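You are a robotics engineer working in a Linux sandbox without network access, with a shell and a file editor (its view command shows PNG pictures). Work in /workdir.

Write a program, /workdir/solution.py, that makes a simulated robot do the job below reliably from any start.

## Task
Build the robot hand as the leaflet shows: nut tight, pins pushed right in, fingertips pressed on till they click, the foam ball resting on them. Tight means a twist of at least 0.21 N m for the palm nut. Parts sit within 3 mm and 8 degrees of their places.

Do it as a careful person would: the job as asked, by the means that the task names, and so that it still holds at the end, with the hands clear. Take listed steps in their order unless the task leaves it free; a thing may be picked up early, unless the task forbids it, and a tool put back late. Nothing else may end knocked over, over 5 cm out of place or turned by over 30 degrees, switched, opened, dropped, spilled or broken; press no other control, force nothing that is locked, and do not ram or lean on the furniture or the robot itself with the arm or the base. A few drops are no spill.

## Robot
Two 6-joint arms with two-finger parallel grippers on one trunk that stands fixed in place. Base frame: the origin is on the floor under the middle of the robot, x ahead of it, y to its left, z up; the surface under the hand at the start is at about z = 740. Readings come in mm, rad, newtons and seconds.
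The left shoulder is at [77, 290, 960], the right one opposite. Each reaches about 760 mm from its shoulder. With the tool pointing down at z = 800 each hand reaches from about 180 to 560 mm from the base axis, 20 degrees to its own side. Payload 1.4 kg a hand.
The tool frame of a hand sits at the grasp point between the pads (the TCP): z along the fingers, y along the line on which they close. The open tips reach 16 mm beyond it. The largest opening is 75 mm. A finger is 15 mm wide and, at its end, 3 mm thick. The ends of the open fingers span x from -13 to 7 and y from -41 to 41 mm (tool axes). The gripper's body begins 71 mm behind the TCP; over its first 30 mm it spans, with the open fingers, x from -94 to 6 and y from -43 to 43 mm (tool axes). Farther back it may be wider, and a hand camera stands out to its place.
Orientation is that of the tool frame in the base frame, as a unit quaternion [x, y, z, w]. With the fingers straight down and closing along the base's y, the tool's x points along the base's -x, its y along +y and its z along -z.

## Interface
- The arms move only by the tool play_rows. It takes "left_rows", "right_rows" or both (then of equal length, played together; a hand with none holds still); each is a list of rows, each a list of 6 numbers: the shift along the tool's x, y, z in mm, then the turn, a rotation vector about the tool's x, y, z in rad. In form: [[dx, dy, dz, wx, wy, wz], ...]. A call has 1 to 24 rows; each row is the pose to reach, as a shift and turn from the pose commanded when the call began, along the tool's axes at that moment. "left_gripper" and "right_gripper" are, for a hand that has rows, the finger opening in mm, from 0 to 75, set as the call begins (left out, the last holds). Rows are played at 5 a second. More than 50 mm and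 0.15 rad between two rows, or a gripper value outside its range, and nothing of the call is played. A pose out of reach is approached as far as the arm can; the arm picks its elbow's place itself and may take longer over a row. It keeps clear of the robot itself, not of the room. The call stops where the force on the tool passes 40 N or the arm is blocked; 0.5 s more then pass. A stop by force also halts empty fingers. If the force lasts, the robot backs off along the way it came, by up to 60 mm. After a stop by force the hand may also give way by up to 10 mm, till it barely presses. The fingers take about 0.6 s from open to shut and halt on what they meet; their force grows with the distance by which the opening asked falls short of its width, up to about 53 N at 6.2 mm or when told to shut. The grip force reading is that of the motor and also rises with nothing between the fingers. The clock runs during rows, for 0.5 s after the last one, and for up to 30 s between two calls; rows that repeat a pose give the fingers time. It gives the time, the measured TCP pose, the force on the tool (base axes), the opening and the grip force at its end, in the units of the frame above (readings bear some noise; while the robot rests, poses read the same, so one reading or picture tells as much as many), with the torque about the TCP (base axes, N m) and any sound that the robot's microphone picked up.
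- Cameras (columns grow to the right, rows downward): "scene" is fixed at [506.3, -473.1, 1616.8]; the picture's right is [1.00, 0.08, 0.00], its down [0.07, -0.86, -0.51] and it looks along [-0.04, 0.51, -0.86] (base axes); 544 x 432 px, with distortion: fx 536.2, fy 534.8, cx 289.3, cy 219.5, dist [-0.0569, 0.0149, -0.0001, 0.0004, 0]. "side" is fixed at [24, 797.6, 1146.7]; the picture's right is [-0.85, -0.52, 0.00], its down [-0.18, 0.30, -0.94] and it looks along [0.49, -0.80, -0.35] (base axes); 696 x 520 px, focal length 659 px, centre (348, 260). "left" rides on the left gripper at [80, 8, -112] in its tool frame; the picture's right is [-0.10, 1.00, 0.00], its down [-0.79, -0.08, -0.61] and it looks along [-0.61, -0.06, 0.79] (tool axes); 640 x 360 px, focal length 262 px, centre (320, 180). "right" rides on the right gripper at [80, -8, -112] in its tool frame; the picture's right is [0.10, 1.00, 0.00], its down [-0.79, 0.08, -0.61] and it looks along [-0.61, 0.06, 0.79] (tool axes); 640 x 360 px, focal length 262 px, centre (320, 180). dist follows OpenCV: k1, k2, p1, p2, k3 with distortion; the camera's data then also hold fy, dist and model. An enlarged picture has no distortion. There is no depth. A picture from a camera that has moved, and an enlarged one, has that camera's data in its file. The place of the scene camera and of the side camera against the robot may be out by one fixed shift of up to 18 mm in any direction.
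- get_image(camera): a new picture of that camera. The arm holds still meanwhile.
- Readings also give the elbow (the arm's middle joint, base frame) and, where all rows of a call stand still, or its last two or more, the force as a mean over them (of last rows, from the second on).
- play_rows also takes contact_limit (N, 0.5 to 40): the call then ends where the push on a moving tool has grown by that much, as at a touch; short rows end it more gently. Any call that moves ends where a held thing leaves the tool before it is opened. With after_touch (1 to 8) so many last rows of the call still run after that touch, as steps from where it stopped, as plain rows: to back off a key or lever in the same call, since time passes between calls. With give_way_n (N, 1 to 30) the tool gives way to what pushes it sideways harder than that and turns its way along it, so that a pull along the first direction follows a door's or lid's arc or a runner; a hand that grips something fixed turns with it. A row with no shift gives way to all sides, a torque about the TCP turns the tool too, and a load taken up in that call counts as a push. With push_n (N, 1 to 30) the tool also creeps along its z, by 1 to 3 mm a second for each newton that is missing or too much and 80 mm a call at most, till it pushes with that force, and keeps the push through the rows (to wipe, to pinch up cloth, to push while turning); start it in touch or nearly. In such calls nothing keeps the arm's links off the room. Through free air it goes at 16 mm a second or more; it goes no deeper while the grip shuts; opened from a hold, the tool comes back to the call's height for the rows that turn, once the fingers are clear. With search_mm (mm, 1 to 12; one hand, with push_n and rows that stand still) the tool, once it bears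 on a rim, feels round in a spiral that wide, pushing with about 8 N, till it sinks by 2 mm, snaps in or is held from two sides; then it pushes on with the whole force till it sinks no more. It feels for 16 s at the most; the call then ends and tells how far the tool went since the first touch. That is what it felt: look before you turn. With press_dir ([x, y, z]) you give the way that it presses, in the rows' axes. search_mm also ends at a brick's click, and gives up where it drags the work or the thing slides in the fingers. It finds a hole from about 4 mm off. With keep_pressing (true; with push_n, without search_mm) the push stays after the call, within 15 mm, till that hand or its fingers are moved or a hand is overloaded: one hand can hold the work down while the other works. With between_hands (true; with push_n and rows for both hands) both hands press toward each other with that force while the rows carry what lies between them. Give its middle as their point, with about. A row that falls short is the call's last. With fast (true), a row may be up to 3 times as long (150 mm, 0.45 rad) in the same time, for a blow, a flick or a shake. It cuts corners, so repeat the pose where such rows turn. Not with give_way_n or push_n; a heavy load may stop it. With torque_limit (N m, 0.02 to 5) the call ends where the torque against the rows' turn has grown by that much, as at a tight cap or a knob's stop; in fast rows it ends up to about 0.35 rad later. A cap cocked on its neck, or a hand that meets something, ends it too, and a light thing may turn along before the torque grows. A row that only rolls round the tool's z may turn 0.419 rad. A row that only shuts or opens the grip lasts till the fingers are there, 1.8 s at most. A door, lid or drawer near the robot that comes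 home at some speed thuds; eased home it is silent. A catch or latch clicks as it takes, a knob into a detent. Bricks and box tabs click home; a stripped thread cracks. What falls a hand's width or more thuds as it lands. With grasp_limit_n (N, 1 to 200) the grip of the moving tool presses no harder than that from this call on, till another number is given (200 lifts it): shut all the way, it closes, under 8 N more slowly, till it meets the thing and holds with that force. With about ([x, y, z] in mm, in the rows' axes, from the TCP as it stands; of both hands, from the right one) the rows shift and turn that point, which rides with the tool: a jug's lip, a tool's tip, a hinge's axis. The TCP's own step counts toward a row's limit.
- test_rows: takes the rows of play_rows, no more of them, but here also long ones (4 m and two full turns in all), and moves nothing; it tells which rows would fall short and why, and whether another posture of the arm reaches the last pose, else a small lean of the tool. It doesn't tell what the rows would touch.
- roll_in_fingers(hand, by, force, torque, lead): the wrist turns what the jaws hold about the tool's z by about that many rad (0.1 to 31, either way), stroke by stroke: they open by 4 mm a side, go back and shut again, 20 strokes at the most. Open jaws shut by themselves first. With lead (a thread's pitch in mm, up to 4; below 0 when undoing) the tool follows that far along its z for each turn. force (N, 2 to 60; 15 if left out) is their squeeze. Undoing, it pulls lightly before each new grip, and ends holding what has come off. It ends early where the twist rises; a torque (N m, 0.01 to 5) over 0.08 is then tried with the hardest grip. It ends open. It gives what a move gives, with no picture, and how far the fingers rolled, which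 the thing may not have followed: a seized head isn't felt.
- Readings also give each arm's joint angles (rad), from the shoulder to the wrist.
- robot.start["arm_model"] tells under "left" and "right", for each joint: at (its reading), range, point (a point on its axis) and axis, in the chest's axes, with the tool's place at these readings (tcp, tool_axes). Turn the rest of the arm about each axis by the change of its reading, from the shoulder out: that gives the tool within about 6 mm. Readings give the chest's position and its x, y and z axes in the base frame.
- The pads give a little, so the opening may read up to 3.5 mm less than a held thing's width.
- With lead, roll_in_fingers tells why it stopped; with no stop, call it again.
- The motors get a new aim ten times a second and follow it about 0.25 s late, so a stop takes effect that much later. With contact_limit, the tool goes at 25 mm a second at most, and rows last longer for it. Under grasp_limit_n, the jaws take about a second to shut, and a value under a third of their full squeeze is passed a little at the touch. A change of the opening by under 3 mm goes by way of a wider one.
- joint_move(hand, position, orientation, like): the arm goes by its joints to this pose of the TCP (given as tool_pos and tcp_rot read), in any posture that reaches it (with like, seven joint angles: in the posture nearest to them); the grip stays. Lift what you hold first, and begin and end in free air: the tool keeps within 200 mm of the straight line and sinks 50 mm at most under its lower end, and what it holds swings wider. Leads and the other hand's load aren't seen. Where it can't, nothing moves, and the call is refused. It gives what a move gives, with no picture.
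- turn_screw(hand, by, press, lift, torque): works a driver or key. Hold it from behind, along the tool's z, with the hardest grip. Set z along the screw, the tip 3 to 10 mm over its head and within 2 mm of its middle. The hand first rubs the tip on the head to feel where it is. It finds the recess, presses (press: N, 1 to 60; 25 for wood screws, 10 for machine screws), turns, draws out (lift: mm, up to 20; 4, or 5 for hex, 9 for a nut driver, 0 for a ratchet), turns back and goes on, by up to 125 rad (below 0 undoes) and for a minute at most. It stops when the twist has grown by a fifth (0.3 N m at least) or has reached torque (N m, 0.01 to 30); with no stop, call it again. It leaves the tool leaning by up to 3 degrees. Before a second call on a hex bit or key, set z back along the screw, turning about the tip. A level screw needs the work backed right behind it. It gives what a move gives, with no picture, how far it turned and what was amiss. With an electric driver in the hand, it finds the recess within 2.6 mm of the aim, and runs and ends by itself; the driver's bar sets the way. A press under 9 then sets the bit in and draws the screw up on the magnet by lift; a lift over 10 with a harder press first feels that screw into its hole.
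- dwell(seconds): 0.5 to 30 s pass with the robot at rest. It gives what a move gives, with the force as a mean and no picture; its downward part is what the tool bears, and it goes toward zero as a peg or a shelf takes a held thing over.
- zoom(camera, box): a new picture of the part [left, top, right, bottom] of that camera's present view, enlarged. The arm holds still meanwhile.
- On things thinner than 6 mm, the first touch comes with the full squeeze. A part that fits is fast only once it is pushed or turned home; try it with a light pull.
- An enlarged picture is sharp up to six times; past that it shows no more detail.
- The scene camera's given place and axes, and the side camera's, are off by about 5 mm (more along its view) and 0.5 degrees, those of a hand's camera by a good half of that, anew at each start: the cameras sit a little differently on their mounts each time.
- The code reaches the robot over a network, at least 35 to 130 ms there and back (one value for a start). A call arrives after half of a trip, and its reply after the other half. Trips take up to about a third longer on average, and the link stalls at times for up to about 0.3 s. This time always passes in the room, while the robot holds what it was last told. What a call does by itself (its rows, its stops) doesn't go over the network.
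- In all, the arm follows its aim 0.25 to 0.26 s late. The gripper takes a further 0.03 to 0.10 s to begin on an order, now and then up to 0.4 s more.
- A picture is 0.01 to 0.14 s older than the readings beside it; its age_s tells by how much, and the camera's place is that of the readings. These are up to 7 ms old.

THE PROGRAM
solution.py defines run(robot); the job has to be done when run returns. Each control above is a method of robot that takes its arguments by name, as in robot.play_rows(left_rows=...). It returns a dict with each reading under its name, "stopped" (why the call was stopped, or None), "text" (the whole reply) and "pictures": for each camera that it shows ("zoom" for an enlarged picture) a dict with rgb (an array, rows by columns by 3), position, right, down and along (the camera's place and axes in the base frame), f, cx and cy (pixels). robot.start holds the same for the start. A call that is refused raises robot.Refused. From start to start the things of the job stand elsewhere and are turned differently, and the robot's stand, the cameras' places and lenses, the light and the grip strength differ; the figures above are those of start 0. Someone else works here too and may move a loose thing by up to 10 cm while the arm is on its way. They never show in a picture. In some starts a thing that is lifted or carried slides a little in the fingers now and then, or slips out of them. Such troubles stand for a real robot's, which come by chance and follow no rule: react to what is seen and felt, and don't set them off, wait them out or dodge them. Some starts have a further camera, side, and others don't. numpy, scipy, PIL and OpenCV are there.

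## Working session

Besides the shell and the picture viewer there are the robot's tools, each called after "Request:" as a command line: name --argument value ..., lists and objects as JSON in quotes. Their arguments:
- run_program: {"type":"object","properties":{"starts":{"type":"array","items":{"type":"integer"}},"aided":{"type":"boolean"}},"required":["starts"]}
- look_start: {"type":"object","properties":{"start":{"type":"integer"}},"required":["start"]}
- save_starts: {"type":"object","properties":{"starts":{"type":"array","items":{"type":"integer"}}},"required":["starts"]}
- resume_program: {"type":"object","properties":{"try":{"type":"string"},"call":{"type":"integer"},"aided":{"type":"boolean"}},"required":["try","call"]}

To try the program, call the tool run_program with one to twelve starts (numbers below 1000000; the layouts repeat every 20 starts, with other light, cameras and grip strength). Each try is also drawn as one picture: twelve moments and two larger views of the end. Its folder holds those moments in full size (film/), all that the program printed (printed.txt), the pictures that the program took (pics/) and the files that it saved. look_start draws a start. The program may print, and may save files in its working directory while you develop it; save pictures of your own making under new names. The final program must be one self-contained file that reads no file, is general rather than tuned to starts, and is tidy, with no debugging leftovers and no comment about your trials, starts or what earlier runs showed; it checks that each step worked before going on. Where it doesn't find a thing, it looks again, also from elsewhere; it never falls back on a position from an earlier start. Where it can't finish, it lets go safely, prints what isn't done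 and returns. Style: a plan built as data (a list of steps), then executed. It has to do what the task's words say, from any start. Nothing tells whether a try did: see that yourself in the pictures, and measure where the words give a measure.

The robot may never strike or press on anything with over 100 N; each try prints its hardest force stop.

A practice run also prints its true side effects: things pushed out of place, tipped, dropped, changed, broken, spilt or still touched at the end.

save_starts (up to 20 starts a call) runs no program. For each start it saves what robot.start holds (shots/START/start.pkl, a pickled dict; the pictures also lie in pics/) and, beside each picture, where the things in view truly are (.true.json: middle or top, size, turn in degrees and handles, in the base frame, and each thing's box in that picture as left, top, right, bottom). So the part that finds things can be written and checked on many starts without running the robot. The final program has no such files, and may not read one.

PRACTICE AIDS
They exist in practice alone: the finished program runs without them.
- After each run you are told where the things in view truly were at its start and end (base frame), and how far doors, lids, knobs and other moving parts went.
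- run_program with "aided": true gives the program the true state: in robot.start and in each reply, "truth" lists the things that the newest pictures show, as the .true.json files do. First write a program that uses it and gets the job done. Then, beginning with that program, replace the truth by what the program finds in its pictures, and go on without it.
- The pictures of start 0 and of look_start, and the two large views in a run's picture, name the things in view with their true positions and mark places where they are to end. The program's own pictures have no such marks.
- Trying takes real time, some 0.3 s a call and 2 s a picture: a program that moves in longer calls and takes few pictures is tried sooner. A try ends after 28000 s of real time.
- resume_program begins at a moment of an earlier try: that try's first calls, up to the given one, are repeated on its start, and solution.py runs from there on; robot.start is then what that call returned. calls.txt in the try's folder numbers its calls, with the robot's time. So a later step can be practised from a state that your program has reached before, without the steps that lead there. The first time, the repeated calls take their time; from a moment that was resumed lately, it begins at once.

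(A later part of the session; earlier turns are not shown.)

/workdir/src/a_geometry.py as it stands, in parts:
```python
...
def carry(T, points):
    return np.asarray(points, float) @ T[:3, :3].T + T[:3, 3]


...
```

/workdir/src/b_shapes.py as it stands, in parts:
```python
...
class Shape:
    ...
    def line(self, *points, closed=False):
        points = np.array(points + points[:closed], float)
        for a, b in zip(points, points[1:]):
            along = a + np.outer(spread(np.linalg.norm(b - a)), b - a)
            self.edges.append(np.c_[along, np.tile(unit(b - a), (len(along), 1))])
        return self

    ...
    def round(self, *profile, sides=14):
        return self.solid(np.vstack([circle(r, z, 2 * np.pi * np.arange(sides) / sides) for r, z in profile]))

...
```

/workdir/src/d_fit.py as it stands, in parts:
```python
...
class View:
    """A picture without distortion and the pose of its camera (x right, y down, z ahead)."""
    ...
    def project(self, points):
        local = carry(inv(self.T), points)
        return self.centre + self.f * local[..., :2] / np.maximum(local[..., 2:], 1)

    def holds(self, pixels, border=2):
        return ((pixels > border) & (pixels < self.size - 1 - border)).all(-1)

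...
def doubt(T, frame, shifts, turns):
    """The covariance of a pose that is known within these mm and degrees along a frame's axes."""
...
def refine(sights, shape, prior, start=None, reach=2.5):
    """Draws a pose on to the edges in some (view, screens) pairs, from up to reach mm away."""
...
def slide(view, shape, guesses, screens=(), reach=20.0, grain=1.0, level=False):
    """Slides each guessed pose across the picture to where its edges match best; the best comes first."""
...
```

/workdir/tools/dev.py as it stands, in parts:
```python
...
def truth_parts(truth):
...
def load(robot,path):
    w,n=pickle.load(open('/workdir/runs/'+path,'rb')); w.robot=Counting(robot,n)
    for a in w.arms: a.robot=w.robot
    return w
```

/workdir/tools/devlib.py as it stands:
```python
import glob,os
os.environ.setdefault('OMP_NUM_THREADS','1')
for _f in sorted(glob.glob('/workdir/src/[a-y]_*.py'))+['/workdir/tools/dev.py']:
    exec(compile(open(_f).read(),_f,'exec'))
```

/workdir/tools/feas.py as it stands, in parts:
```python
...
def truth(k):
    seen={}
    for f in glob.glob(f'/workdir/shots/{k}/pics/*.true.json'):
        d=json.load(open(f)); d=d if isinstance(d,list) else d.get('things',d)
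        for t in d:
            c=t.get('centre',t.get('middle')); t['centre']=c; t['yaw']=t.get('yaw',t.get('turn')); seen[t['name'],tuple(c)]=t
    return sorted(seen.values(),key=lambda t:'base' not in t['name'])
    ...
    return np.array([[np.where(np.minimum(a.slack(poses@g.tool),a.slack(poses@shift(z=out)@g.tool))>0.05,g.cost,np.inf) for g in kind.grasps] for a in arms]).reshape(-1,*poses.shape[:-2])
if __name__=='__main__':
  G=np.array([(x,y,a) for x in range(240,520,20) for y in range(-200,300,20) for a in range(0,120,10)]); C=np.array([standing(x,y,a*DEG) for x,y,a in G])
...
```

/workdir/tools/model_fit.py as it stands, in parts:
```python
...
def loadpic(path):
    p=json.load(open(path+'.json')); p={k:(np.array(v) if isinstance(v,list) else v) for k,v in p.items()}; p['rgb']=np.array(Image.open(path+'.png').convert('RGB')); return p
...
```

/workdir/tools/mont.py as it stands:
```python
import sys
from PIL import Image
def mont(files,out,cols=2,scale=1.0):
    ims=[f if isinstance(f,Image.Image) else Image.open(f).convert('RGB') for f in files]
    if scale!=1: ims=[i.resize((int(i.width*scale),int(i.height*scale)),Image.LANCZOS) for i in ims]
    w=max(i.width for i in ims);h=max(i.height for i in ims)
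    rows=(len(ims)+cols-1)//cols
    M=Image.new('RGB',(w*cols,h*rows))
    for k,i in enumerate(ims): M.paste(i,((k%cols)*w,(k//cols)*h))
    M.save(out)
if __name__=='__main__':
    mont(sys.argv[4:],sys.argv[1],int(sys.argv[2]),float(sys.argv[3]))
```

Request:
run_program --starts '[20,21,22,23,25,26,27,28,30,31]' --aided true

```text
start 20: the program ran to its end; ended at 96 s after 90 calls; force stops 0; side effects: none; picture: runs/013_start20/film.png
truly, at the start (base frame, mm): wrist base middle [560.0, 70.0, 787.0], turned -113.0 degrees; palm plate middle [326.0, 248.0, 755.0], turned 83.0 degrees; finger motor middle [504.0, 244.0, 764.0], turned 129.0 degrees; robot finger middle [526.0, -141.0, 795.0], turned 10.0 degrees; knuckle pin middle [338.0, 3.0, 748.0], turned -55.0 degrees; finger motor middle [309.0, 103.0, 764.0], turned -2.0 degrees; robot finger middle [536.0, -200.0, 795.0], turned 10.0 degrees; knuckle pin middle [290.0, -61.0, 748.0], turned -111.0 degrees; finger motor middle [538.0, 376.0, 764.0], turned -88.0 degrees; robot finger middle [546.0, -259.0, 795.0], turned 10.0 degrees; knuckle pin middle [314.0, -139.0, 748.0], turned -114.0 degrees; small foam ball middle [291.0, -276.0, 765.0], turned -91.0 degrees; fingertip middle [536.0, -41.0, 750.0], turned 130.0 degrees; fingertip middle [442.0, -119.0, 750.0], turned 89.0 degrees; fingertip middle [328.0, -187.0, 750.0], turned -76.0 degrees; palm nut middle [418.0, 434.0, 747.0], turned 75.0 degrees
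truly, at the end (base frame, mm): wrist base middle [560.0, 70.0, 787.0], turned -113.0 degrees; palm plate middle [326.0, 248.0, 755.0], turned 83.0 degrees; finger motor middle [504.0, 244.0, 764.0], turned 129.0 degrees; robot finger middle [526.0, -141.0, 795.0], turned 10.0 degrees; knuckle pin middle [338.0, 3.0, 748.0], turned -55.0 degrees; finger motor middle [309.0, 103.0, 764.0], turned -2.0 degrees; robot finger middle [536.0, -200.0, 795.0], turned 10.0 degrees; knuckle pin middle [290.0, -61.0, 748.0], turned -111.0 degrees; finger motor middle [538.0, 376.0, 764.0], turned -88.0 degrees; robot finger middle [546.0, -259.0, 795.0], turned 10.0 degrees; knuckle pin middle [314.0, -139.0, 748.0], turned -114.0 degrees; small foam ball middle [291.0, -276.0, 765.0], turned -91.0 degrees; fingertip middle [536.0, -41.0, 750.0], turned 130.0 degrees; fingertip middle [442.0, -119.0, 750.0], turned 89.0 degrees; fingertip middle [328.0, -187.0, 750.0], turned -76.0 degrees; palm nut middle [418.0, 434.0, 747.0], turned 75.0 degrees
7 7

start 21: the program ran to its end; ended at 93 s after 90 calls; force stops 0; side effects: none; picture: runs/013_start21/film.png
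truly, at the start (base frame, mm): wrist base middle [464.0, 92.0, 787.0], turned 76.0 degrees; palm plate middle [667.0, 316.0, 755.0], turned 132.0 degrees; finger motor middle [597.0, -92.0, 764.0], turned -58.0 degrees; robot finger middle [521.0, -202.0, 795.0], turned -32.0 degrees; knuckle pin middle [395.0, -14.0, 748.0], turned -158.0 degrees; finger motor middle [585.0, -6.0, 764.0], turned 117.0 degrees; robot finger middle [489.0, -253.0, 795.0], turned -32.0 degrees; knuckle pin middle [346.0, -34.0, 748.0], turned -135.0 degrees; finger motor middle [797.0, 188.0, 764.0], turned -94.0 degrees; robot finger middle [457.0, -304.0, 795.0], turned -32.0 degrees; knuckle pin middle [359.0, -106.0, 748.0], turned -120.0 degrees; small foam ball middle [370.0, -342.0, 765.0], turned -50.0 degrees; fingertip middle [661.0, -91.0, 750.0], turned 11.0 degrees; fingertip middle [534.0, -58.0, 750.0], turned -104.0 degrees; fingertip middle [422.0, -183.0, 750.0], turned -85.0 degrees; palm nut middle [597.0, 188.0, 747.0], turned 158.0 degrees
truly, at the end (base frame, mm): wrist base middle [464.0, 92.0, 787.0], turned 76.0 degrees; palm plate middle [667.0, 316.0, 755.0], turned 132.0 degrees; finger motor middle [597.0, -92.0, 764.0], turned -58.0 degrees; robot finger middle [521.0, -202.0, 795.0], turned -32.0 degrees; knuckle pin middle [395.0, -14.0, 748.0], turned -158.0 degrees; finger motor middle [585.0, -6.0, 764.0], turned 117.0 degrees; robot finger middle [489.0, -253.0, 795.0], turned -32.0 degrees; knuckle pin middle [346.0, -34.0, 748.0], turned -135.0 degrees; finger motor middle [797.0, 188.0, 764.0], turned -94.0 degrees; robot finger middle [457.0, -304.0, 795.0], turned -32.0 degrees; knuckle pin middle [359.0, -106.0, 748.0], turned -120.0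 degrees; small foam ball middle [370.0, -342.0, 765.0], turned -50.0 degrees; fingertip middle [661.0, -91.0, 750.0], turned 11.0 degrees; fingertip middle [534.0, -58.0, 750.0], turned -104.0 degrees; fingertip middle [422.0, -183.0, 750.0], turned -85.0 degrees; palm nut middle [597.0, 188.0, 747.0], turned 158.0 degrees
7 7

start 22: the program ran to its end; ended at 89 s after 90 calls; force stops 0; side effects: none; picture: runs/013_start22/film.png
truly, at the start (base frame, mm): wrist base middle [423.0, 139.0, 787.0], turned -9.0 degrees; palm plate middle [344.0, 365.0, 755.0], turned 69.0 degrees; finger motor middle [512.0, -28.0, 764.0], turned -57.0 degrees; robot finger middle [589.0, -156.0, 795.0], turned -5.0 degrees; knuckle pin middle [390.0, -74.0, 748.0], turned -91.0 degrees; finger motor middle [637.0, 0.0, 764.0], turned -120.0 degrees; robot finger middle [584.0, -216.0, 795.0], turned -5.0 degrees; knuckle pin middle [401.0, -124.0, 748.0], turned -80.0 degrees; finger motor middle [564.0, 465.0, 764.0], turned 179.0 degrees; robot finger middle [579.0, -276.0, 795.0], turned -5.0 degrees; knuckle pin middle [323.0, -137.0, 748.0], turned -90.0 degrees; small foam ball middle [476.0, -296.0, 766.0], turned -99.0 degrees; fingertip middle [526.0, 89.0, 750.0], turned 65.0 degrees; fingertip middle [361.0, -4.0, 750.0], turned -97.0 degrees; fingertip middle [522.0, -179.0, 750.0], turned -120.0 degrees; palm nut middle [548.0, 336.0, 747.0], turned -57.0 degrees
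truly, at the end (base frame, mm): wrist base middle [423.0, 139.0, 787.0], turned -9.0 degrees; palm plate middle [344.0, 365.0, 755.0], turned 69.0 degrees; finger motor middle [512.0, -28.0, 764.0], turned -57.0 degrees; robot finger middle [589.0, -156.0, 795.0], turned -5.0 degrees; knuckle pin middle [390.0, -74.0, 748.0], turned -91.0 degrees; finger motor middle [637.0, 0.0, 764.0], turned -120.0 degrees; robot finger middle [584.0, -216.0, 795.0], turned -5.0 degrees; knuckle pin middle [401.0, -124.0, 748.0], turned -80.0 degrees; finger motor middle [564.0, 465.0, 764.0], turned 179.0 degrees; robot finger middle [579.0, -276.0, 795.0], turned -5.0 degrees; knuckle pin middle [323.0, -137.0, 748.0], turned -90.0 degrees; small foam ball middle [476.0, -296.0, 766.0], turned -99.0 degrees; fingertip middle [526.0, 89.0, 750.0], turned 65.0 degrees; fingertip middle [361.0, -4.0, 750.0], turned -97.0 degrees; fingertip middle [522.0, -179.0, 750.0], turned -120.0 degrees; palm nut middle [548.0, 336.0, 747.0], turned -57.0 degrees
7 7

start 23: the program ran to its end; ended at 90 s after 90 calls; force stops 0; side effects: none; picture: runs/013_start23/film.png
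truly, at the start (base frame, mm): wrist base middle [521.0, 89.0, 787.0], turned -135.0 degrees; palm plate middle [330.0, 108.0, 755.0], turned -100.0 degrees; finger motor middle [466.0, -68.0, 764.0], turned -5.0 degrees; robot finger middle [606.0, -104.0, 795.0], turned -14.0 degrees; knuckle pin middle [362.0, -85.0, 748.0], turned -93.0 degrees; finger motor middle [576.0, 218.0, 764.0], turned 110.0 degrees; robot finger middle [592.0, -163.0, 795.0], turned -14.0 degrees; knuckle pin middle [285.0, -134.0, 748.0], turned -107.0 degrees; finger motor middle [573.0, 313.0, 764.0], turned -135.0 degrees; robot finger middle [578.0, -221.0, 795.0], turned -14.0 degrees; knuckle pin middle [314.0, -214.0, 748.0], turned -92.0 degrees; small foam ball middle [476.0, -273.0, 765.0], turned -4.0 degrees; fingertip middle [421.0, -68.0, 750.0], turned -68.0 degrees; fingertip middle [407.0, 5.0, 750.0], turned -103.0 degrees; fingertip middle [513.0, -93.0, 750.0], turned -78.0 degrees; palm nut middle [471.0, 352.0, 747.0], turned 123.0 degrees
truly, at the end (base frame, mm): wrist base middle [521.0, 89.0, 787.0], turned -135.0 degrees; palm plate middle [330.0, 108.0, 755.0], turned -100.0 degrees; finger motor middle [466.0, -68.0, 764.0], turned -5.0 degrees; robot finger middle [606.0, -104.0, 795.0], turned -14.0 degrees; knuckle pin middle [362.0, -85.0, 748.0], turned -93.0 degrees; finger motor middle [576.0, 218.0, 764.0], turned 110.0 degrees; robot finger middle [592.0, -163.0, 795.0], turned -14.0 degrees; knuckle pin middle [285.0, -134.0, 748.0], turned -107.0 degrees; finger motor middle [573.0, 313.0, 764.0], turned -135.0 degrees; robot finger middle [578.0, -221.0, 795.0], turned -14.0 degrees; knuckle pin middle [314.0, -214.0, 748.0], turned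 -92.0 degrees; small foam ball middle [476.0, -273.0, 765.0], turned -4.0 degrees; fingertip middle [421.0, -68.0, 750.0], turned -68.0 degrees; fingertip middle [407.0, 5.0, 750.0], turned -103.0 degrees; fingertip middle [513.0, -93.0, 750.0], turned -78.0 degrees; palm nut middle [471.0, 352.0, 747.0], turned 123.0 degrees
7 7

start 25: the program ran to its end; ended at 92 s after 91 calls; force stops 0; side effects: none; picture: runs/013_start25/film.png
truly, at the start (base frame, mm): wrist base middle [571.0, -15.0, 787.0], turned -55.0 degrees; palm plate middle [376.0, 198.0, 755.0], turned 140.0 degrees; finger motor middle [648.0, 182.0, 764.0], turned 172.0 degrees; robot finger middle [544.0, -192.0, 795.0], turned 9.0 degrees; knuckle pin middle [368.0, 2.0, 748.0], turned -89.0 degrees; finger motor middle [594.0, 189.0, 764.0], turned -28.0 degrees; robot finger middle [553.0, -252.0, 795.0], turned 9.0 degrees; knuckle pin middle [350.0, -141.0, 748.0], turned -69.0 degrees; finger motor middle [668.0, 287.0, 764.0], turned -87.0 degrees; robot finger middle [562.0, -311.0, 795.0], turned 9.0 degrees; knuckle pin middle [436.0, -241.0, 748.0], turned -115.0 degrees; small foam ball middle [343.0, -316.0, 766.0], turned -123.0 degrees; fingertip middle [449.0, -54.0, 750.0], turned -179.0 degrees; fingertip middle [444.0, -108.0, 750.0], turned -64.0 degrees; fingertip middle [384.0, -208.0, 750.0], turned -90.0 degrees; palm nut middle [453.0, 447.0, 747.0], turned -150.0 degrees
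truly, at the end (base frame, mm): wrist base middle [571.0, -15.0, 787.0], turned -55.0 degrees; palm plate middle [376.0, 198.0, 755.0], turned 140.0 degrees; finger motor middle [648.0, 182.0, 764.0], turned 172.0 degrees; robot finger middle [544.0, -192.0, 795.0], turned 9.0 degrees; knuckle pin middle [368.0, 2.0, 748.0], turned -89.0 degrees; finger motor middle [594.0, 189.0, 764.0], turned -28.0 degrees; robot finger middle [553.0, -252.0, 795.0], turned 9.0 degrees; knuckle pin middle [350.0, -141.0, 748.0], turned -69.0 degrees; finger motor middle [668.0, 287.0, 764.0], turned -87.0 degrees; robot finger middle [562.0, -311.0, 795.0], turned 9.0 degrees; knuckle pin middle [436.0, -241.0, 748.0], turned -115.0 degrees; small foam ball middle [343.0, -316.0, 766.0], turned -123.0 degrees; fingertip middle [449.0, -54.0, 750.0], turned -179.0 degrees; fingertip middle [444.0, -108.0, 750.0], turned -64.0 degrees; fingertip middle [384.0, -208.0, 750.0], turned -90.0 degrees; palm nut middle [453.0, 447.0, 747.0], turned -150.0 degrees
7 7

start 26: the program ran to its end; ended at 92 s after 90 calls; force stops 0; side effects: none; picture: runs/013_start26/film.png
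truly, at the start (base frame, mm): wrist base middle [476.0, 118.0, 787.0], turned 94.0 degrees; palm plate middle [450.0, 338.0, 755.0], turned -15.0 degrees; finger motor middle [615.0, 153.0, 764.0], turned -59.0 degrees; robot finger middle [606.0, 11.0, 795.0], turned 3.0 degrees; knuckle pin middle [369.0, -5.0, 748.0], turned -111.0 degrees; finger motor middle [528.0, 516.0, 764.0], turned 57.0 degrees; robot finger middle [608.0, -49.0, 795.0], turned 3.0 degrees; knuckle pin middle [361.0, -72.0, 748.0], turned -93.0 degrees; finger motor middle [291.0, 191.0, 764.0], turned -85.0 degrees; robot finger middle [611.0, -109.0, 795.0], turned 3.0 degrees; knuckle pin middle [295.0, -68.0, 748.0], turned -86.0 degrees; small foam ball middle [554.0, -219.0, 765.0], turned 58.0 degrees; fingertip middle [570.0, 96.0, 750.0], turned -70.0 degrees; fingertip middle [315.0, 15.0, 750.0], turned -90.0 degrees; fingertip middle [434.0, -41.0, 750.0], turned 160.0 degrees; palm nut middle [328.0, 406.0, 747.0], turned -103.0 degrees
truly, at the end (base frame, mm): wrist base middle [476.0, 118.0, 787.0], turned 94.0 degrees; palm plate middle [450.0, 338.0, 755.0], turned -15.0 degrees; finger motor middle [615.0, 153.0, 764.0], turned -59.0 degrees; robot finger middle [606.0, 11.0, 795.0], turned 3.0 degrees; knuckle pin middle [369.0, -5.0, 748.0], turned -111.0 degrees; finger motor middle [528.0, 516.0, 764.0], turned 57.0 degrees; robot finger middle [608.0, -49.0, 795.0], turned 3.0 degrees; knuckle pin middle [361.0, -72.0, 748.0], turned -93.0 degrees; finger motor middle [291.0, 191.0, 764.0], turned -85.0 degrees; robot finger middle [611.0, -109.0, 795.0], turned 3.0 degrees; knuckle pin middle [295.0, -68.0, 748.0], turned -86.0 degrees; small foam ball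 middle [554.0, -219.0, 765.0], turned 58.0 degrees; fingertip middle [570.0, 96.0, 750.0], turned -70.0 degrees; fingertip middle [315.0, 15.0, 750.0], turned -90.0 degrees; fingertip middle [434.0, -41.0, 750.0], turned 160.0 degrees; palm nut middle [328.0, 406.0, 747.0], turned -103.0 degrees
7 7

start 27: the program crashed; ended at 35 s after 34 calls; force stops 0; side effects: none; picture: runs/013_start27/film.png
truly, at the start (base frame, mm): wrist base middle [251.0, 153.0, 787.0], turned 84.0 degrees; palm plate middle [325.0, 383.0, 755.0], turned -143.0 degrees; finger motor middle [562.0, 311.0, 764.0], turned -113.0 degrees; robot finger middle [505.0, 103.0, 795.0], turned 1.0 degrees; knuckle pin middle [388.0, 126.0, 748.0], turned -94.0 degrees; finger motor middle [423.0, 243.0, 764.0], turned -172.0 degrees; robot finger middle [505.0, 43.0, 795.0], turned 1.0 degrees; knuckle pin middle [371.0, 28.0, 748.0], turned -66.0 degrees; finger motor middle [467.0, 369.0, 764.0], turned 19.0 degrees; robot finger middle [506.0, -17.0, 795.0], turned 1.0 degrees; knuckle pin middle [254.0, -80.0, 748.0], turned -112.0 degrees; small foam ball middle [440.0, -258.0, 765.0], turned 68.0 degrees; fingertip middle [282.0, 29.0, 750.0], turned -81.0 degrees; fingertip middle [426.0, 61.0, 750.0], turned -114.0 degrees; fingertip middle [461.0, -109.0, 750.0], turned -125.0 degrees; palm nut middle [307.0, 551.0, 747.0], turned -132.0 degrees
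truly, at the end (base frame, mm): wrist base middle [251.0, 153.0, 787.0], turned 84.0 degrees; palm plate middle [325.0, 383.0, 755.0], turned -143.0 degrees; finger motor middle [562.0, 311.0, 764.0], turned -113.0 degrees; robot finger middle [505.0, 103.0, 795.0], turned 1.0 degrees; knuckle pin middle [388.0, 126.0, 748.0], turned -94.0 degrees; finger motor middle [423.0, 243.0, 764.0], turned -172.0 degrees; robot finger middle [505.0, 43.0, 795.0], turned 1.0 degrees; knuckle pin middle [371.0, 28.0, 748.0], turned -66.0 degrees; finger motor middle [467.0, 369.0, 764.0], turned 19.0 degrees; robot finger middle [506.0, -17.0, 795.0], turned 1.0 degrees; knuckle pin middle [254.0, -80.0, 748.0], turned -112.0 degrees; small foam ball middle [440.0, -258.0, 765.0], turned 68.0 degrees; fingertip middle [282.0, 29.0, 750.0], turned -81.0 degrees; fingertip middle [426.0, 61.0, 750.0], turned -114.0 degrees; fingertip middle [461.0, -109.0, 750.0], turned -125.0 degrees; palm nut middle [307.0, 551.0, 747.0], turned -132.0 degrees
Traceback (most recent call last):
  File "solution.py", line 12, in run
    w.calibrate(arm,base); s=np.sign(arm.chain.foot[1])
    ~~~~~~~~~~~^^^^^^^^^^
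  File "/workdir/src/i_work.py", line 61, in calibrate
    self.travel(arm, T, 75)
    ~~~~~~~~~~~^^^^^^^^^^^^
  File "/workdir/src/i_work.py", line 29, in travel
    self.fly(arm, T, opening)
    ~~~~~~~~^^^^^^^^^^^^^^^^^
  File "/workdir/src/i_work.py", line 35, in fly
    arm.sweep(route(arm, T, shape, self.bench.cloud(arm.held)), opening)
    ~~~~~~~~~^^^^^^^^^^^^^^^^^^^^^^^^^^^^^^^^^^^^^^^^^^^^^^^^^^^^^^^^^^^
  File "/workdir/src/e_arm.py", line 145, in sweep
    self.play([q + self.strain(q, self.load) for q in path], opening)
    ~~~~~~~~~^^^^^^^^^^^^^^^^^^^^^^^^^^^^^^^^^^^^^^^^^^^^^^^^^^^^^^^^
  File "/workdir/src/e_arm.py", line 110, in play
    raise Setback(f"the {self.side} arm {self.reply['stopped'] or 'fell short'}")
devlib.Setback: the right arm fell short

start 28: the program ran to its end; ended at 98 s after 88 calls; force stops 0; side effects: none; picture: runs/013_start28/film.png
truly, at the start (base frame, mm): wrist base middle [455.0, 145.0, 787.0], turned -134.0 degrees; palm plate middle [274.0, 253.0, 755.0], turned -12.0 degrees; finger motor middle [407.0, 305.0, 764.0], turned 66.0 degrees; robot finger middle [503.0, -11.0, 795.0], turned -8.0 degrees; knuckle pin middle [222.0, 106.0, 748.0], turned -121.0 degrees; finger motor middle [391.0, 439.0, 764.0], turned 56.0 degrees; robot finger middle [495.0, -70.0, 795.0], turned -8.0 degrees; knuckle pin middle [355.0, 15.0, 748.0], turned -94.0 degrees; finger motor middle [240.0, 414.0, 764.0], turned 46.0 degrees; robot finger middle [487.0, -130.0, 795.0], turned -8.0 degrees; knuckle pin middle [302.0, -107.0, 748.0], turned -66.0 degrees; small foam ball middle [341.0, -203.0, 766.0], turned -93.0 degrees; fingertip middle [308.0, 79.0, 750.0], turned -171.0 degrees; fingertip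 middle [301.0, 27.0, 750.0], turned -105.0 degrees; fingertip middle [404.0, -141.0, 750.0], turned 10.0 degrees; palm nut middle [300.0, 366.0, 747.0], turned 29.0 degrees
truly, at the end (base frame, mm): wrist base middle [455.0, 145.0, 787.0], turned -134.0 degrees; palm plate middle [274.0, 253.0, 755.0], turned -12.0 degrees; finger motor middle [407.0, 305.0, 764.0], turned 66.0 degrees; robot finger middle [503.0, -11.0, 795.0], turned -8.0 degrees; knuckle pin middle [222.0, 106.0, 748.0], turned -121.0 degrees; finger motor middle [391.0, 439.0, 764.0], turned 56.0 degrees; robot finger middle [495.0, -70.0, 795.0], turned -8.0 degrees; knuckle pin middle [355.0, 15.0, 748.0], turned -94.0 degrees; finger motor middle [240.0, 414.0, 764.0], turned 46.0 degrees; robot finger middle [487.0, -130.0, 795.0], turned -8.0 degrees; knuckle pin middle [302.0, -107.0, 748.0], turned -66.0 degrees; small foam ball middle [341.0, -203.0, 766.0], turned -93.0 degrees; fingertip middle [308.0, 79.0, 750.0], turned -171.0 degrees; fingertip middle [301.0, 27.0, 750.0], turned -105.0 degrees; fingertip middle [404.0, -141.0, 750.0], turned 10.0 degrees; palm nut middle [300.0, 366.0, 747.0], turned 29.0 degrees
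7 6

start 30: the program ran to its end; ended at 91 s after 90 calls; force stops 0; side effects: none; picture: runs/013_start30/film.png
truly, at the start (base frame, mm): wrist base middle [517.0, 78.0, 787.0], turned 175.0 degrees; palm plate middle [416.0, 318.0, 755.0], turned 11.0 degrees; finger motor middle [302.0, 289.0, 764.0], turned 168.0 degrees; robot finger middle [572.0, -101.0, 795.0], turned -4.0 degrees; knuckle pin middle [330.0, -26.0, 748.0], turned -79.0 degrees; finger motor middle [386.0, 107.0, 764.0], turned 83.0 degrees; robot finger middle [567.0, -161.0, 795.0], turned -4.0 degrees; knuckle pin middle [263.0, 0.0, 748.0], turned -125.0 degrees; finger motor middle [446.0, 213.0, 764.0], turned -8.0 degrees; robot finger middle [562.0, -220.0, 795.0], turned -4.0 degrees; knuckle pin middle [328.0, -109.0, 748.0], turned -66.0 degrees; small foam ball middle [521.0, -309.0, 766.0], turned -105.0 degrees; fingertip middle [455.0, -42.0, 750.0], turned 34.0 degrees; fingertip middle [380.0, -41.0, 750.0], turned -91.0 degrees; fingertip middle [338.0, -184.0, 750.0], turned -160.0 degrees; palm nut middle [322.0, 445.0, 747.0], turned -28.0 degrees
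truly, at the end (base frame, mm): wrist base middle [517.0, 78.0, 787.0], turned 175.0 degrees; palm plate middle [416.0, 318.0, 755.0], turned 11.0 degrees; finger motor middle [302.0, 289.0, 764.0], turned 168.0 degrees; robot finger middle [572.0, -101.0, 795.0], turned -4.0 degrees; knuckle pin middle [330.0, -26.0, 748.0], turned -79.0 degrees; finger motor middle [386.0, 107.0, 764.0], turned 83.0 degrees; robot finger middle [567.0, -161.0, 795.0], turned -4.0 degrees; knuckle pin middle [263.0, 0.0, 748.0], turned -125.0 degrees; finger motor middle [446.0, 213.0, 764.0], turned -8.0 degrees; robot finger middle [562.0, -220.0, 795.0], turned -4.0 degrees; knuckle pin middle [328.0, -109.0, 748.0], turned -66.0 degrees; small foam ball middle [521.0, -309.0, 766.0], turned -105.0 degrees; fingertip middle [455.0, -42.0, 750.0], turned 34.0 degrees; fingertip middle [380.0, -41.0, 750.0], turned -91.0 degrees; fingertip middle [338.0, -184.0, 750.0], turned -160.0 degrees; palm nut middle [322.0, 445.0, 747.0], turned -28.0 degrees
7 7

start 31: the program ran to its end; ended at 97 s after 90 calls; force stops 0; side effects: none; picture: runs/013_start31/film.png
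truly, at the start (base frame, mm): wrist base middle [500.0, 45.0, 787.0], turned 164.0 degrees; palm plate middle [354.0, 223.0, 755.0], turned -120.0 degrees; finger motor middle [318.0, 366.0, 764.0], turned -81.0 degrees; robot finger middle [548.0, -110.0, 795.0], turned -6.0 degrees; knuckle pin middle [349.0, 45.0, 748.0], turned -115.0 degrees; finger motor middle [581.0, 155.0, 764.0], turned 29.0 degrees; robot finger middle [542.0, -170.0, 795.0], turned -6.0 degrees; knuckle pin middle [363.0, -77.0, 748.0], turned -74.0 degrees; finger motor middle [508.0, 206.0, 764.0], turned 63.0 degrees; robot finger middle [536.0, -230.0, 795.0], turned -6.0 degrees; knuckle pin middle [283.0, -192.0, 748.0], turned -127.0 degrees; small foam ball middle [342.0, -331.0, 765.0], turned -17.0 degrees; fingertip middle [460.0, -82.0, 750.0], turned -96.0 degrees; fingertip middle [312.0, -35.0, 750.0], turned 62.0 degrees; fingertip middle [451.0, -207.0, 750.0], turned 98.0 degrees; palm nut middle [437.0, 387.0, 747.0], turned -21.0 degrees
truly, at the end (base frame, mm): wrist base middle [500.0, 45.0, 787.0], turned 164.0 degrees; palm plate middle [354.0, 223.0, 755.0], turned -120.0 degrees; finger motor middle [318.0, 366.0, 764.0], turned -81.0 degrees; robot finger middle [548.0, -110.0, 795.0], turned -6.0 degrees; knuckle pin middle [349.0, 45.0, 748.0], turned -115.0 degrees; finger motor middle [581.0, 155.0, 764.0], turned 29.0 degrees; robot finger middle [542.0, -170.0, 795.0], turned -6.0 degrees; knuckle pin middle [363.0, -77.0, 748.0], turned -74.0 degrees; finger motor middle [508.0, 206.0, 764.0], turned 63.0 degrees; robot finger middle [536.0, -230.0, 795.0], turned -6.0 degrees; knuckle pin middle [283.0, -192.0, 748.0], turned -127.0 degrees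; small foam ball middle [342.0, -331.0, 765.0], turned -17.0 degrees; fingertip middle [460.0, -82.0, 750.0], turned -96.0 degrees; fingertip middle [312.0, -35.0, 750.0], turned 62.0 degrees; fingertip middle [451.0, -207.0, 750.0], turned 98.0 degrees; palm nut middle [437.0, 387.0, 747.0], turned -21.0 degrees
7 7
```

```bash
cd /workdir; python tools/mont.py v/a.png 4 0.3 runs/013_start*/sv_0.png; python tools/mont.py v/b.png 3 0.45 runs/013_start21/sv_[1-6].png
```

```text
(no output)
```

View /workdir/v/a.png

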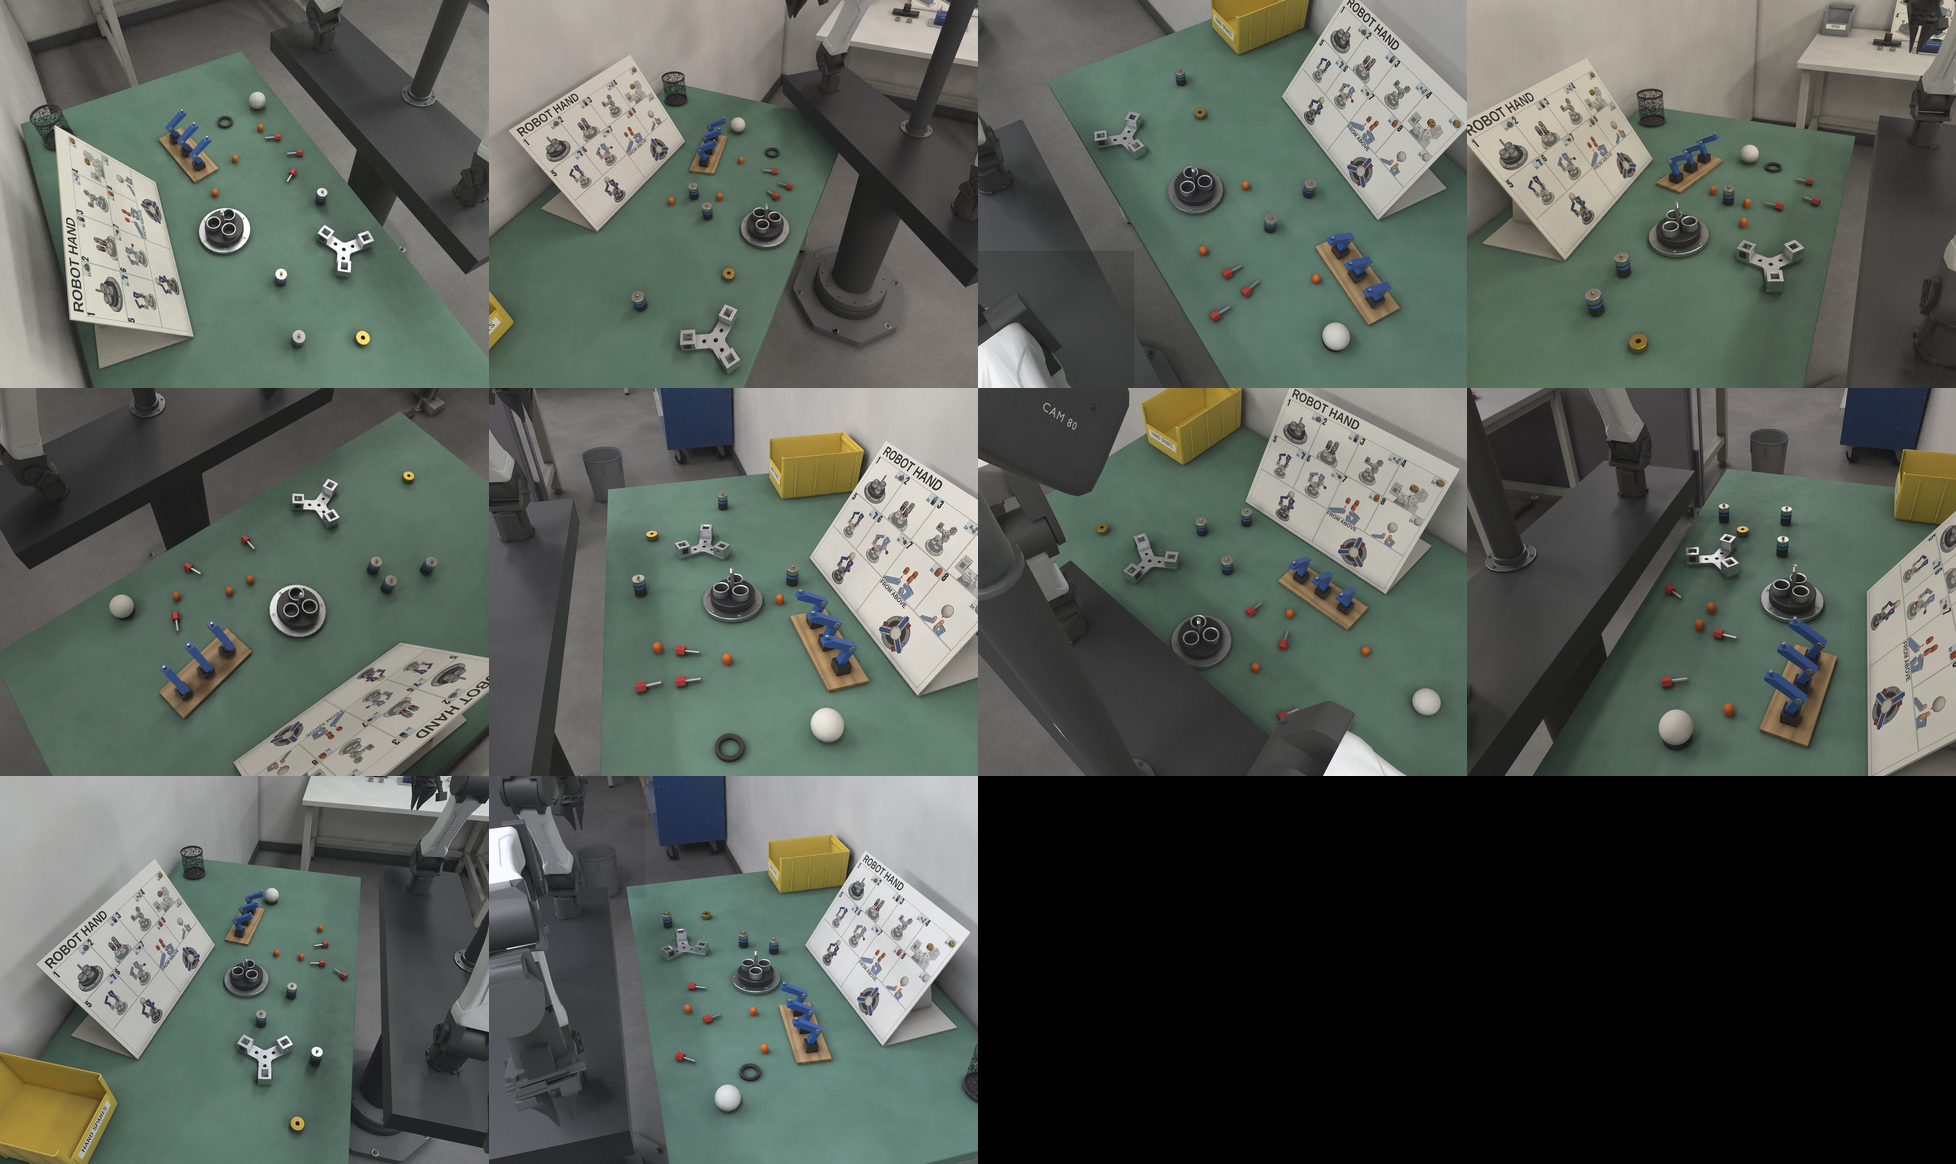

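View /workdir/v/b.png

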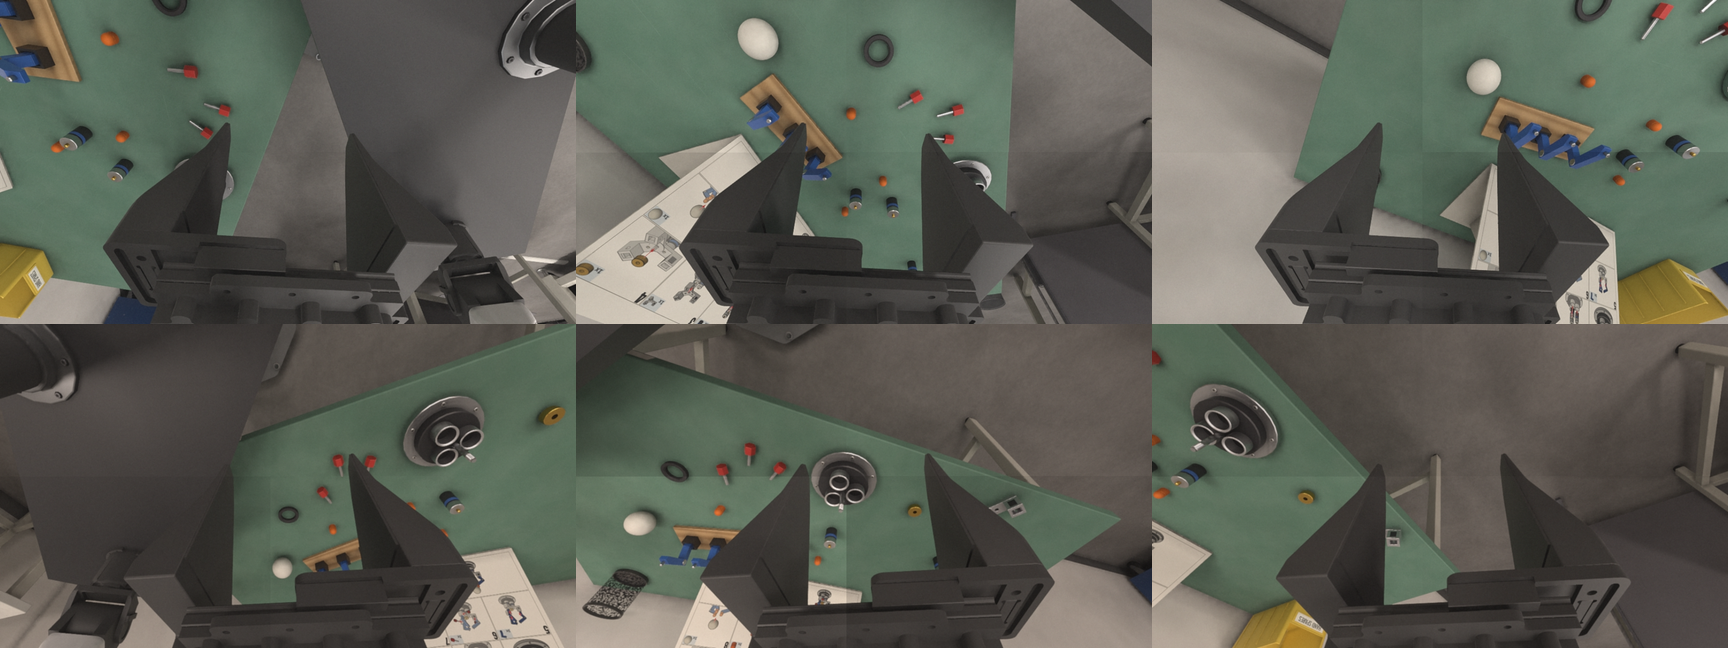

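```bash
cd /workdir; cat > tools/col.py <<'EOF'
from model_fit import *
import matplotlib; matplotlib.use('Agg')
EOF
python -c "import matplotlib" 2>&1 | tail -1
cat > tools/col.py <<'EOF'
from model_fit import *
def views(k,only=None):
    d=f'/workdir/runs/013_start{k}'
    if not os.path.exists(d+'/sv.pkl'):
        p=loadpic(d+'/pics/000_scene'); t=loadpic(sorted(glob.glob(d+'/pics/*zoom.json'))[7][:-5]); t.update({a:3*p[a] for a in('f','cx','cy')},rgb=np.array(Image.open(d+'/sv_0.png'))); yield 'scene',View(t),{}; return
    for i,e in enumerate(pickle.load(open(d+'/sv.pkl','rb'))):
        if only is None or i in only: yield e['tag'],View({**e['pic'],'rgb':np.array(Image.open(f'{d}/sv_{i}.png'))},e['T']),e
STARTS=[20,21,22,23,25,26,27,28,30,31]
if __name__=='__main__':
    H={}
    for k in STARTS:
        for tag,v,e in views(k,(0,2,5)):
            lg=np.log(cv2.GaussianBlur(v.rgb.astype(np.float32),(0,0),1)+6); f=np.dstack([lg[...,0]-lg[...,1],lg[...,2]-lg[...,1],lg.mean(2)])
            g=(f[...,0]+f[...,1]<-0.25)&(f[...,0]<-0.08)&(f[...,1]<0.1); t=np.median(f[g],0); print(k,tag,t.round(2).tolist(),end='; ')
            f-=t; H.setdefault('table',[]).append(f[g][::200])
            for p in truth_parts(truth(k%20)):
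                if not v.holds(v.project(p.centre),20): continue
                st=slide(v,p.kind.shape,[p.T],(),25,1,level=True)
                if not st: continue
                fit=refine([(v,())],p.kind.shape,Fit(p.T,doubt(p.T,p.T,15,2)),st[0])
                if fit.score<.55: continue
                m=np.zeros(v.rgb.shape[:2],np.uint8)
                for _,pts in p.kind.shape.solids: cv2.fillConvexPoly(m,cv2.convexHull(np.int32(v.project(carry(fit.T,pts)).round())),1)
                x=f[cv2.erode(m,None,iterations=2)>0]; H.setdefault(p.kind.name,[]).append(x[np.random.randint(len(x),size=500)])
    ims=[]
    for n,xs in H.items():
        x=np.vstack(xs); h=np.histogram2d(x[:,1],x[:,0],150,[[-1.5,1.5],[-1.2,1.8]])[0]; im=cv2.resize(np.uint8(255*np.log1p(h)/np.log1p(h.max())),None,fx=3,fy=3); im=np.dstack([im]*3).copy()
        for a in np.arange(-1,1.6,.5):
            u=int((a+1.2)*150); w=int((a+1.5)*150); cv2.line(im,(u,0),(u,450),(255,0,0) if a==0 else(0,90,0)); cv2.line(im,(0,w),(450,w),(255,0,0) if a==0 else(0,90,0))
        cv2.putText(im,f'{n} {len(xs)} L{np.percentile(x[:,2],[10,50,90])}',(5,20),0,.55,(255,255,0)); ims.append(Image.fromarray(im))
    mont(ims,'v/a.png',3)
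EOF
python tools/col.py | sed 's/\([0-9]\.[0-9][0-9]\)[0-9]*/\1/g'
```

```text
ModuleNotFoundError: No module named 'matplotlib'
20 scene [-0.21, -0.14, 4.76]; 20 right [-0.21, -0.15, 4.61]; 20 left [-0.25, -0.12, 4.71]; 21 scene [-0.20, -0.14, 4.61]; 21 right [-0.20, -0.15, 4.71]; 21 left [-0.17, -0.18, 4.59]; 22 scene [-0.25, -0.11, 4.67]; 22 right [-0.28, -0.09, 4.63]; 22 left [-0.23, -0.11, 4.65]; 23 scene [-0.20, -0.18, 4.61]; 23 right [-0.23, -0.15, 4.61]; 23 left [-0.25, -0.15, 4.65]; 25 scene [-0.20, -0.12, 4.59]; 25 right [-0.18, -0.15, 4.61]; 25 left [-0.17, -0.18, 4.63]; 26 scene [-0.23, -0.11, 4.76]; 26 right [-0.21, -0.12, 4.69]; 26 left [-0.23, -0.11, 4.65]; 27 scene [-0.23, -0.12, 4.59]; 28 scene [-0.20, -0.12, 4.57]; 28 right [-0.21, -0.12, 4.65]; 28 left [-0.20, -0.14, 4.57]; 30 scene [-0.23, -0.10, 4.69]; 30 right [-0.20, -0.15, 4.73]; 30 left [-0.21, -0.12, 4.65]; 31 scene [-0.25, -0.07, 4.78]; 31 right [-0.23, -0.11, 4.73]; 31 left [-0.25, -0.07, 4.78]; 
```

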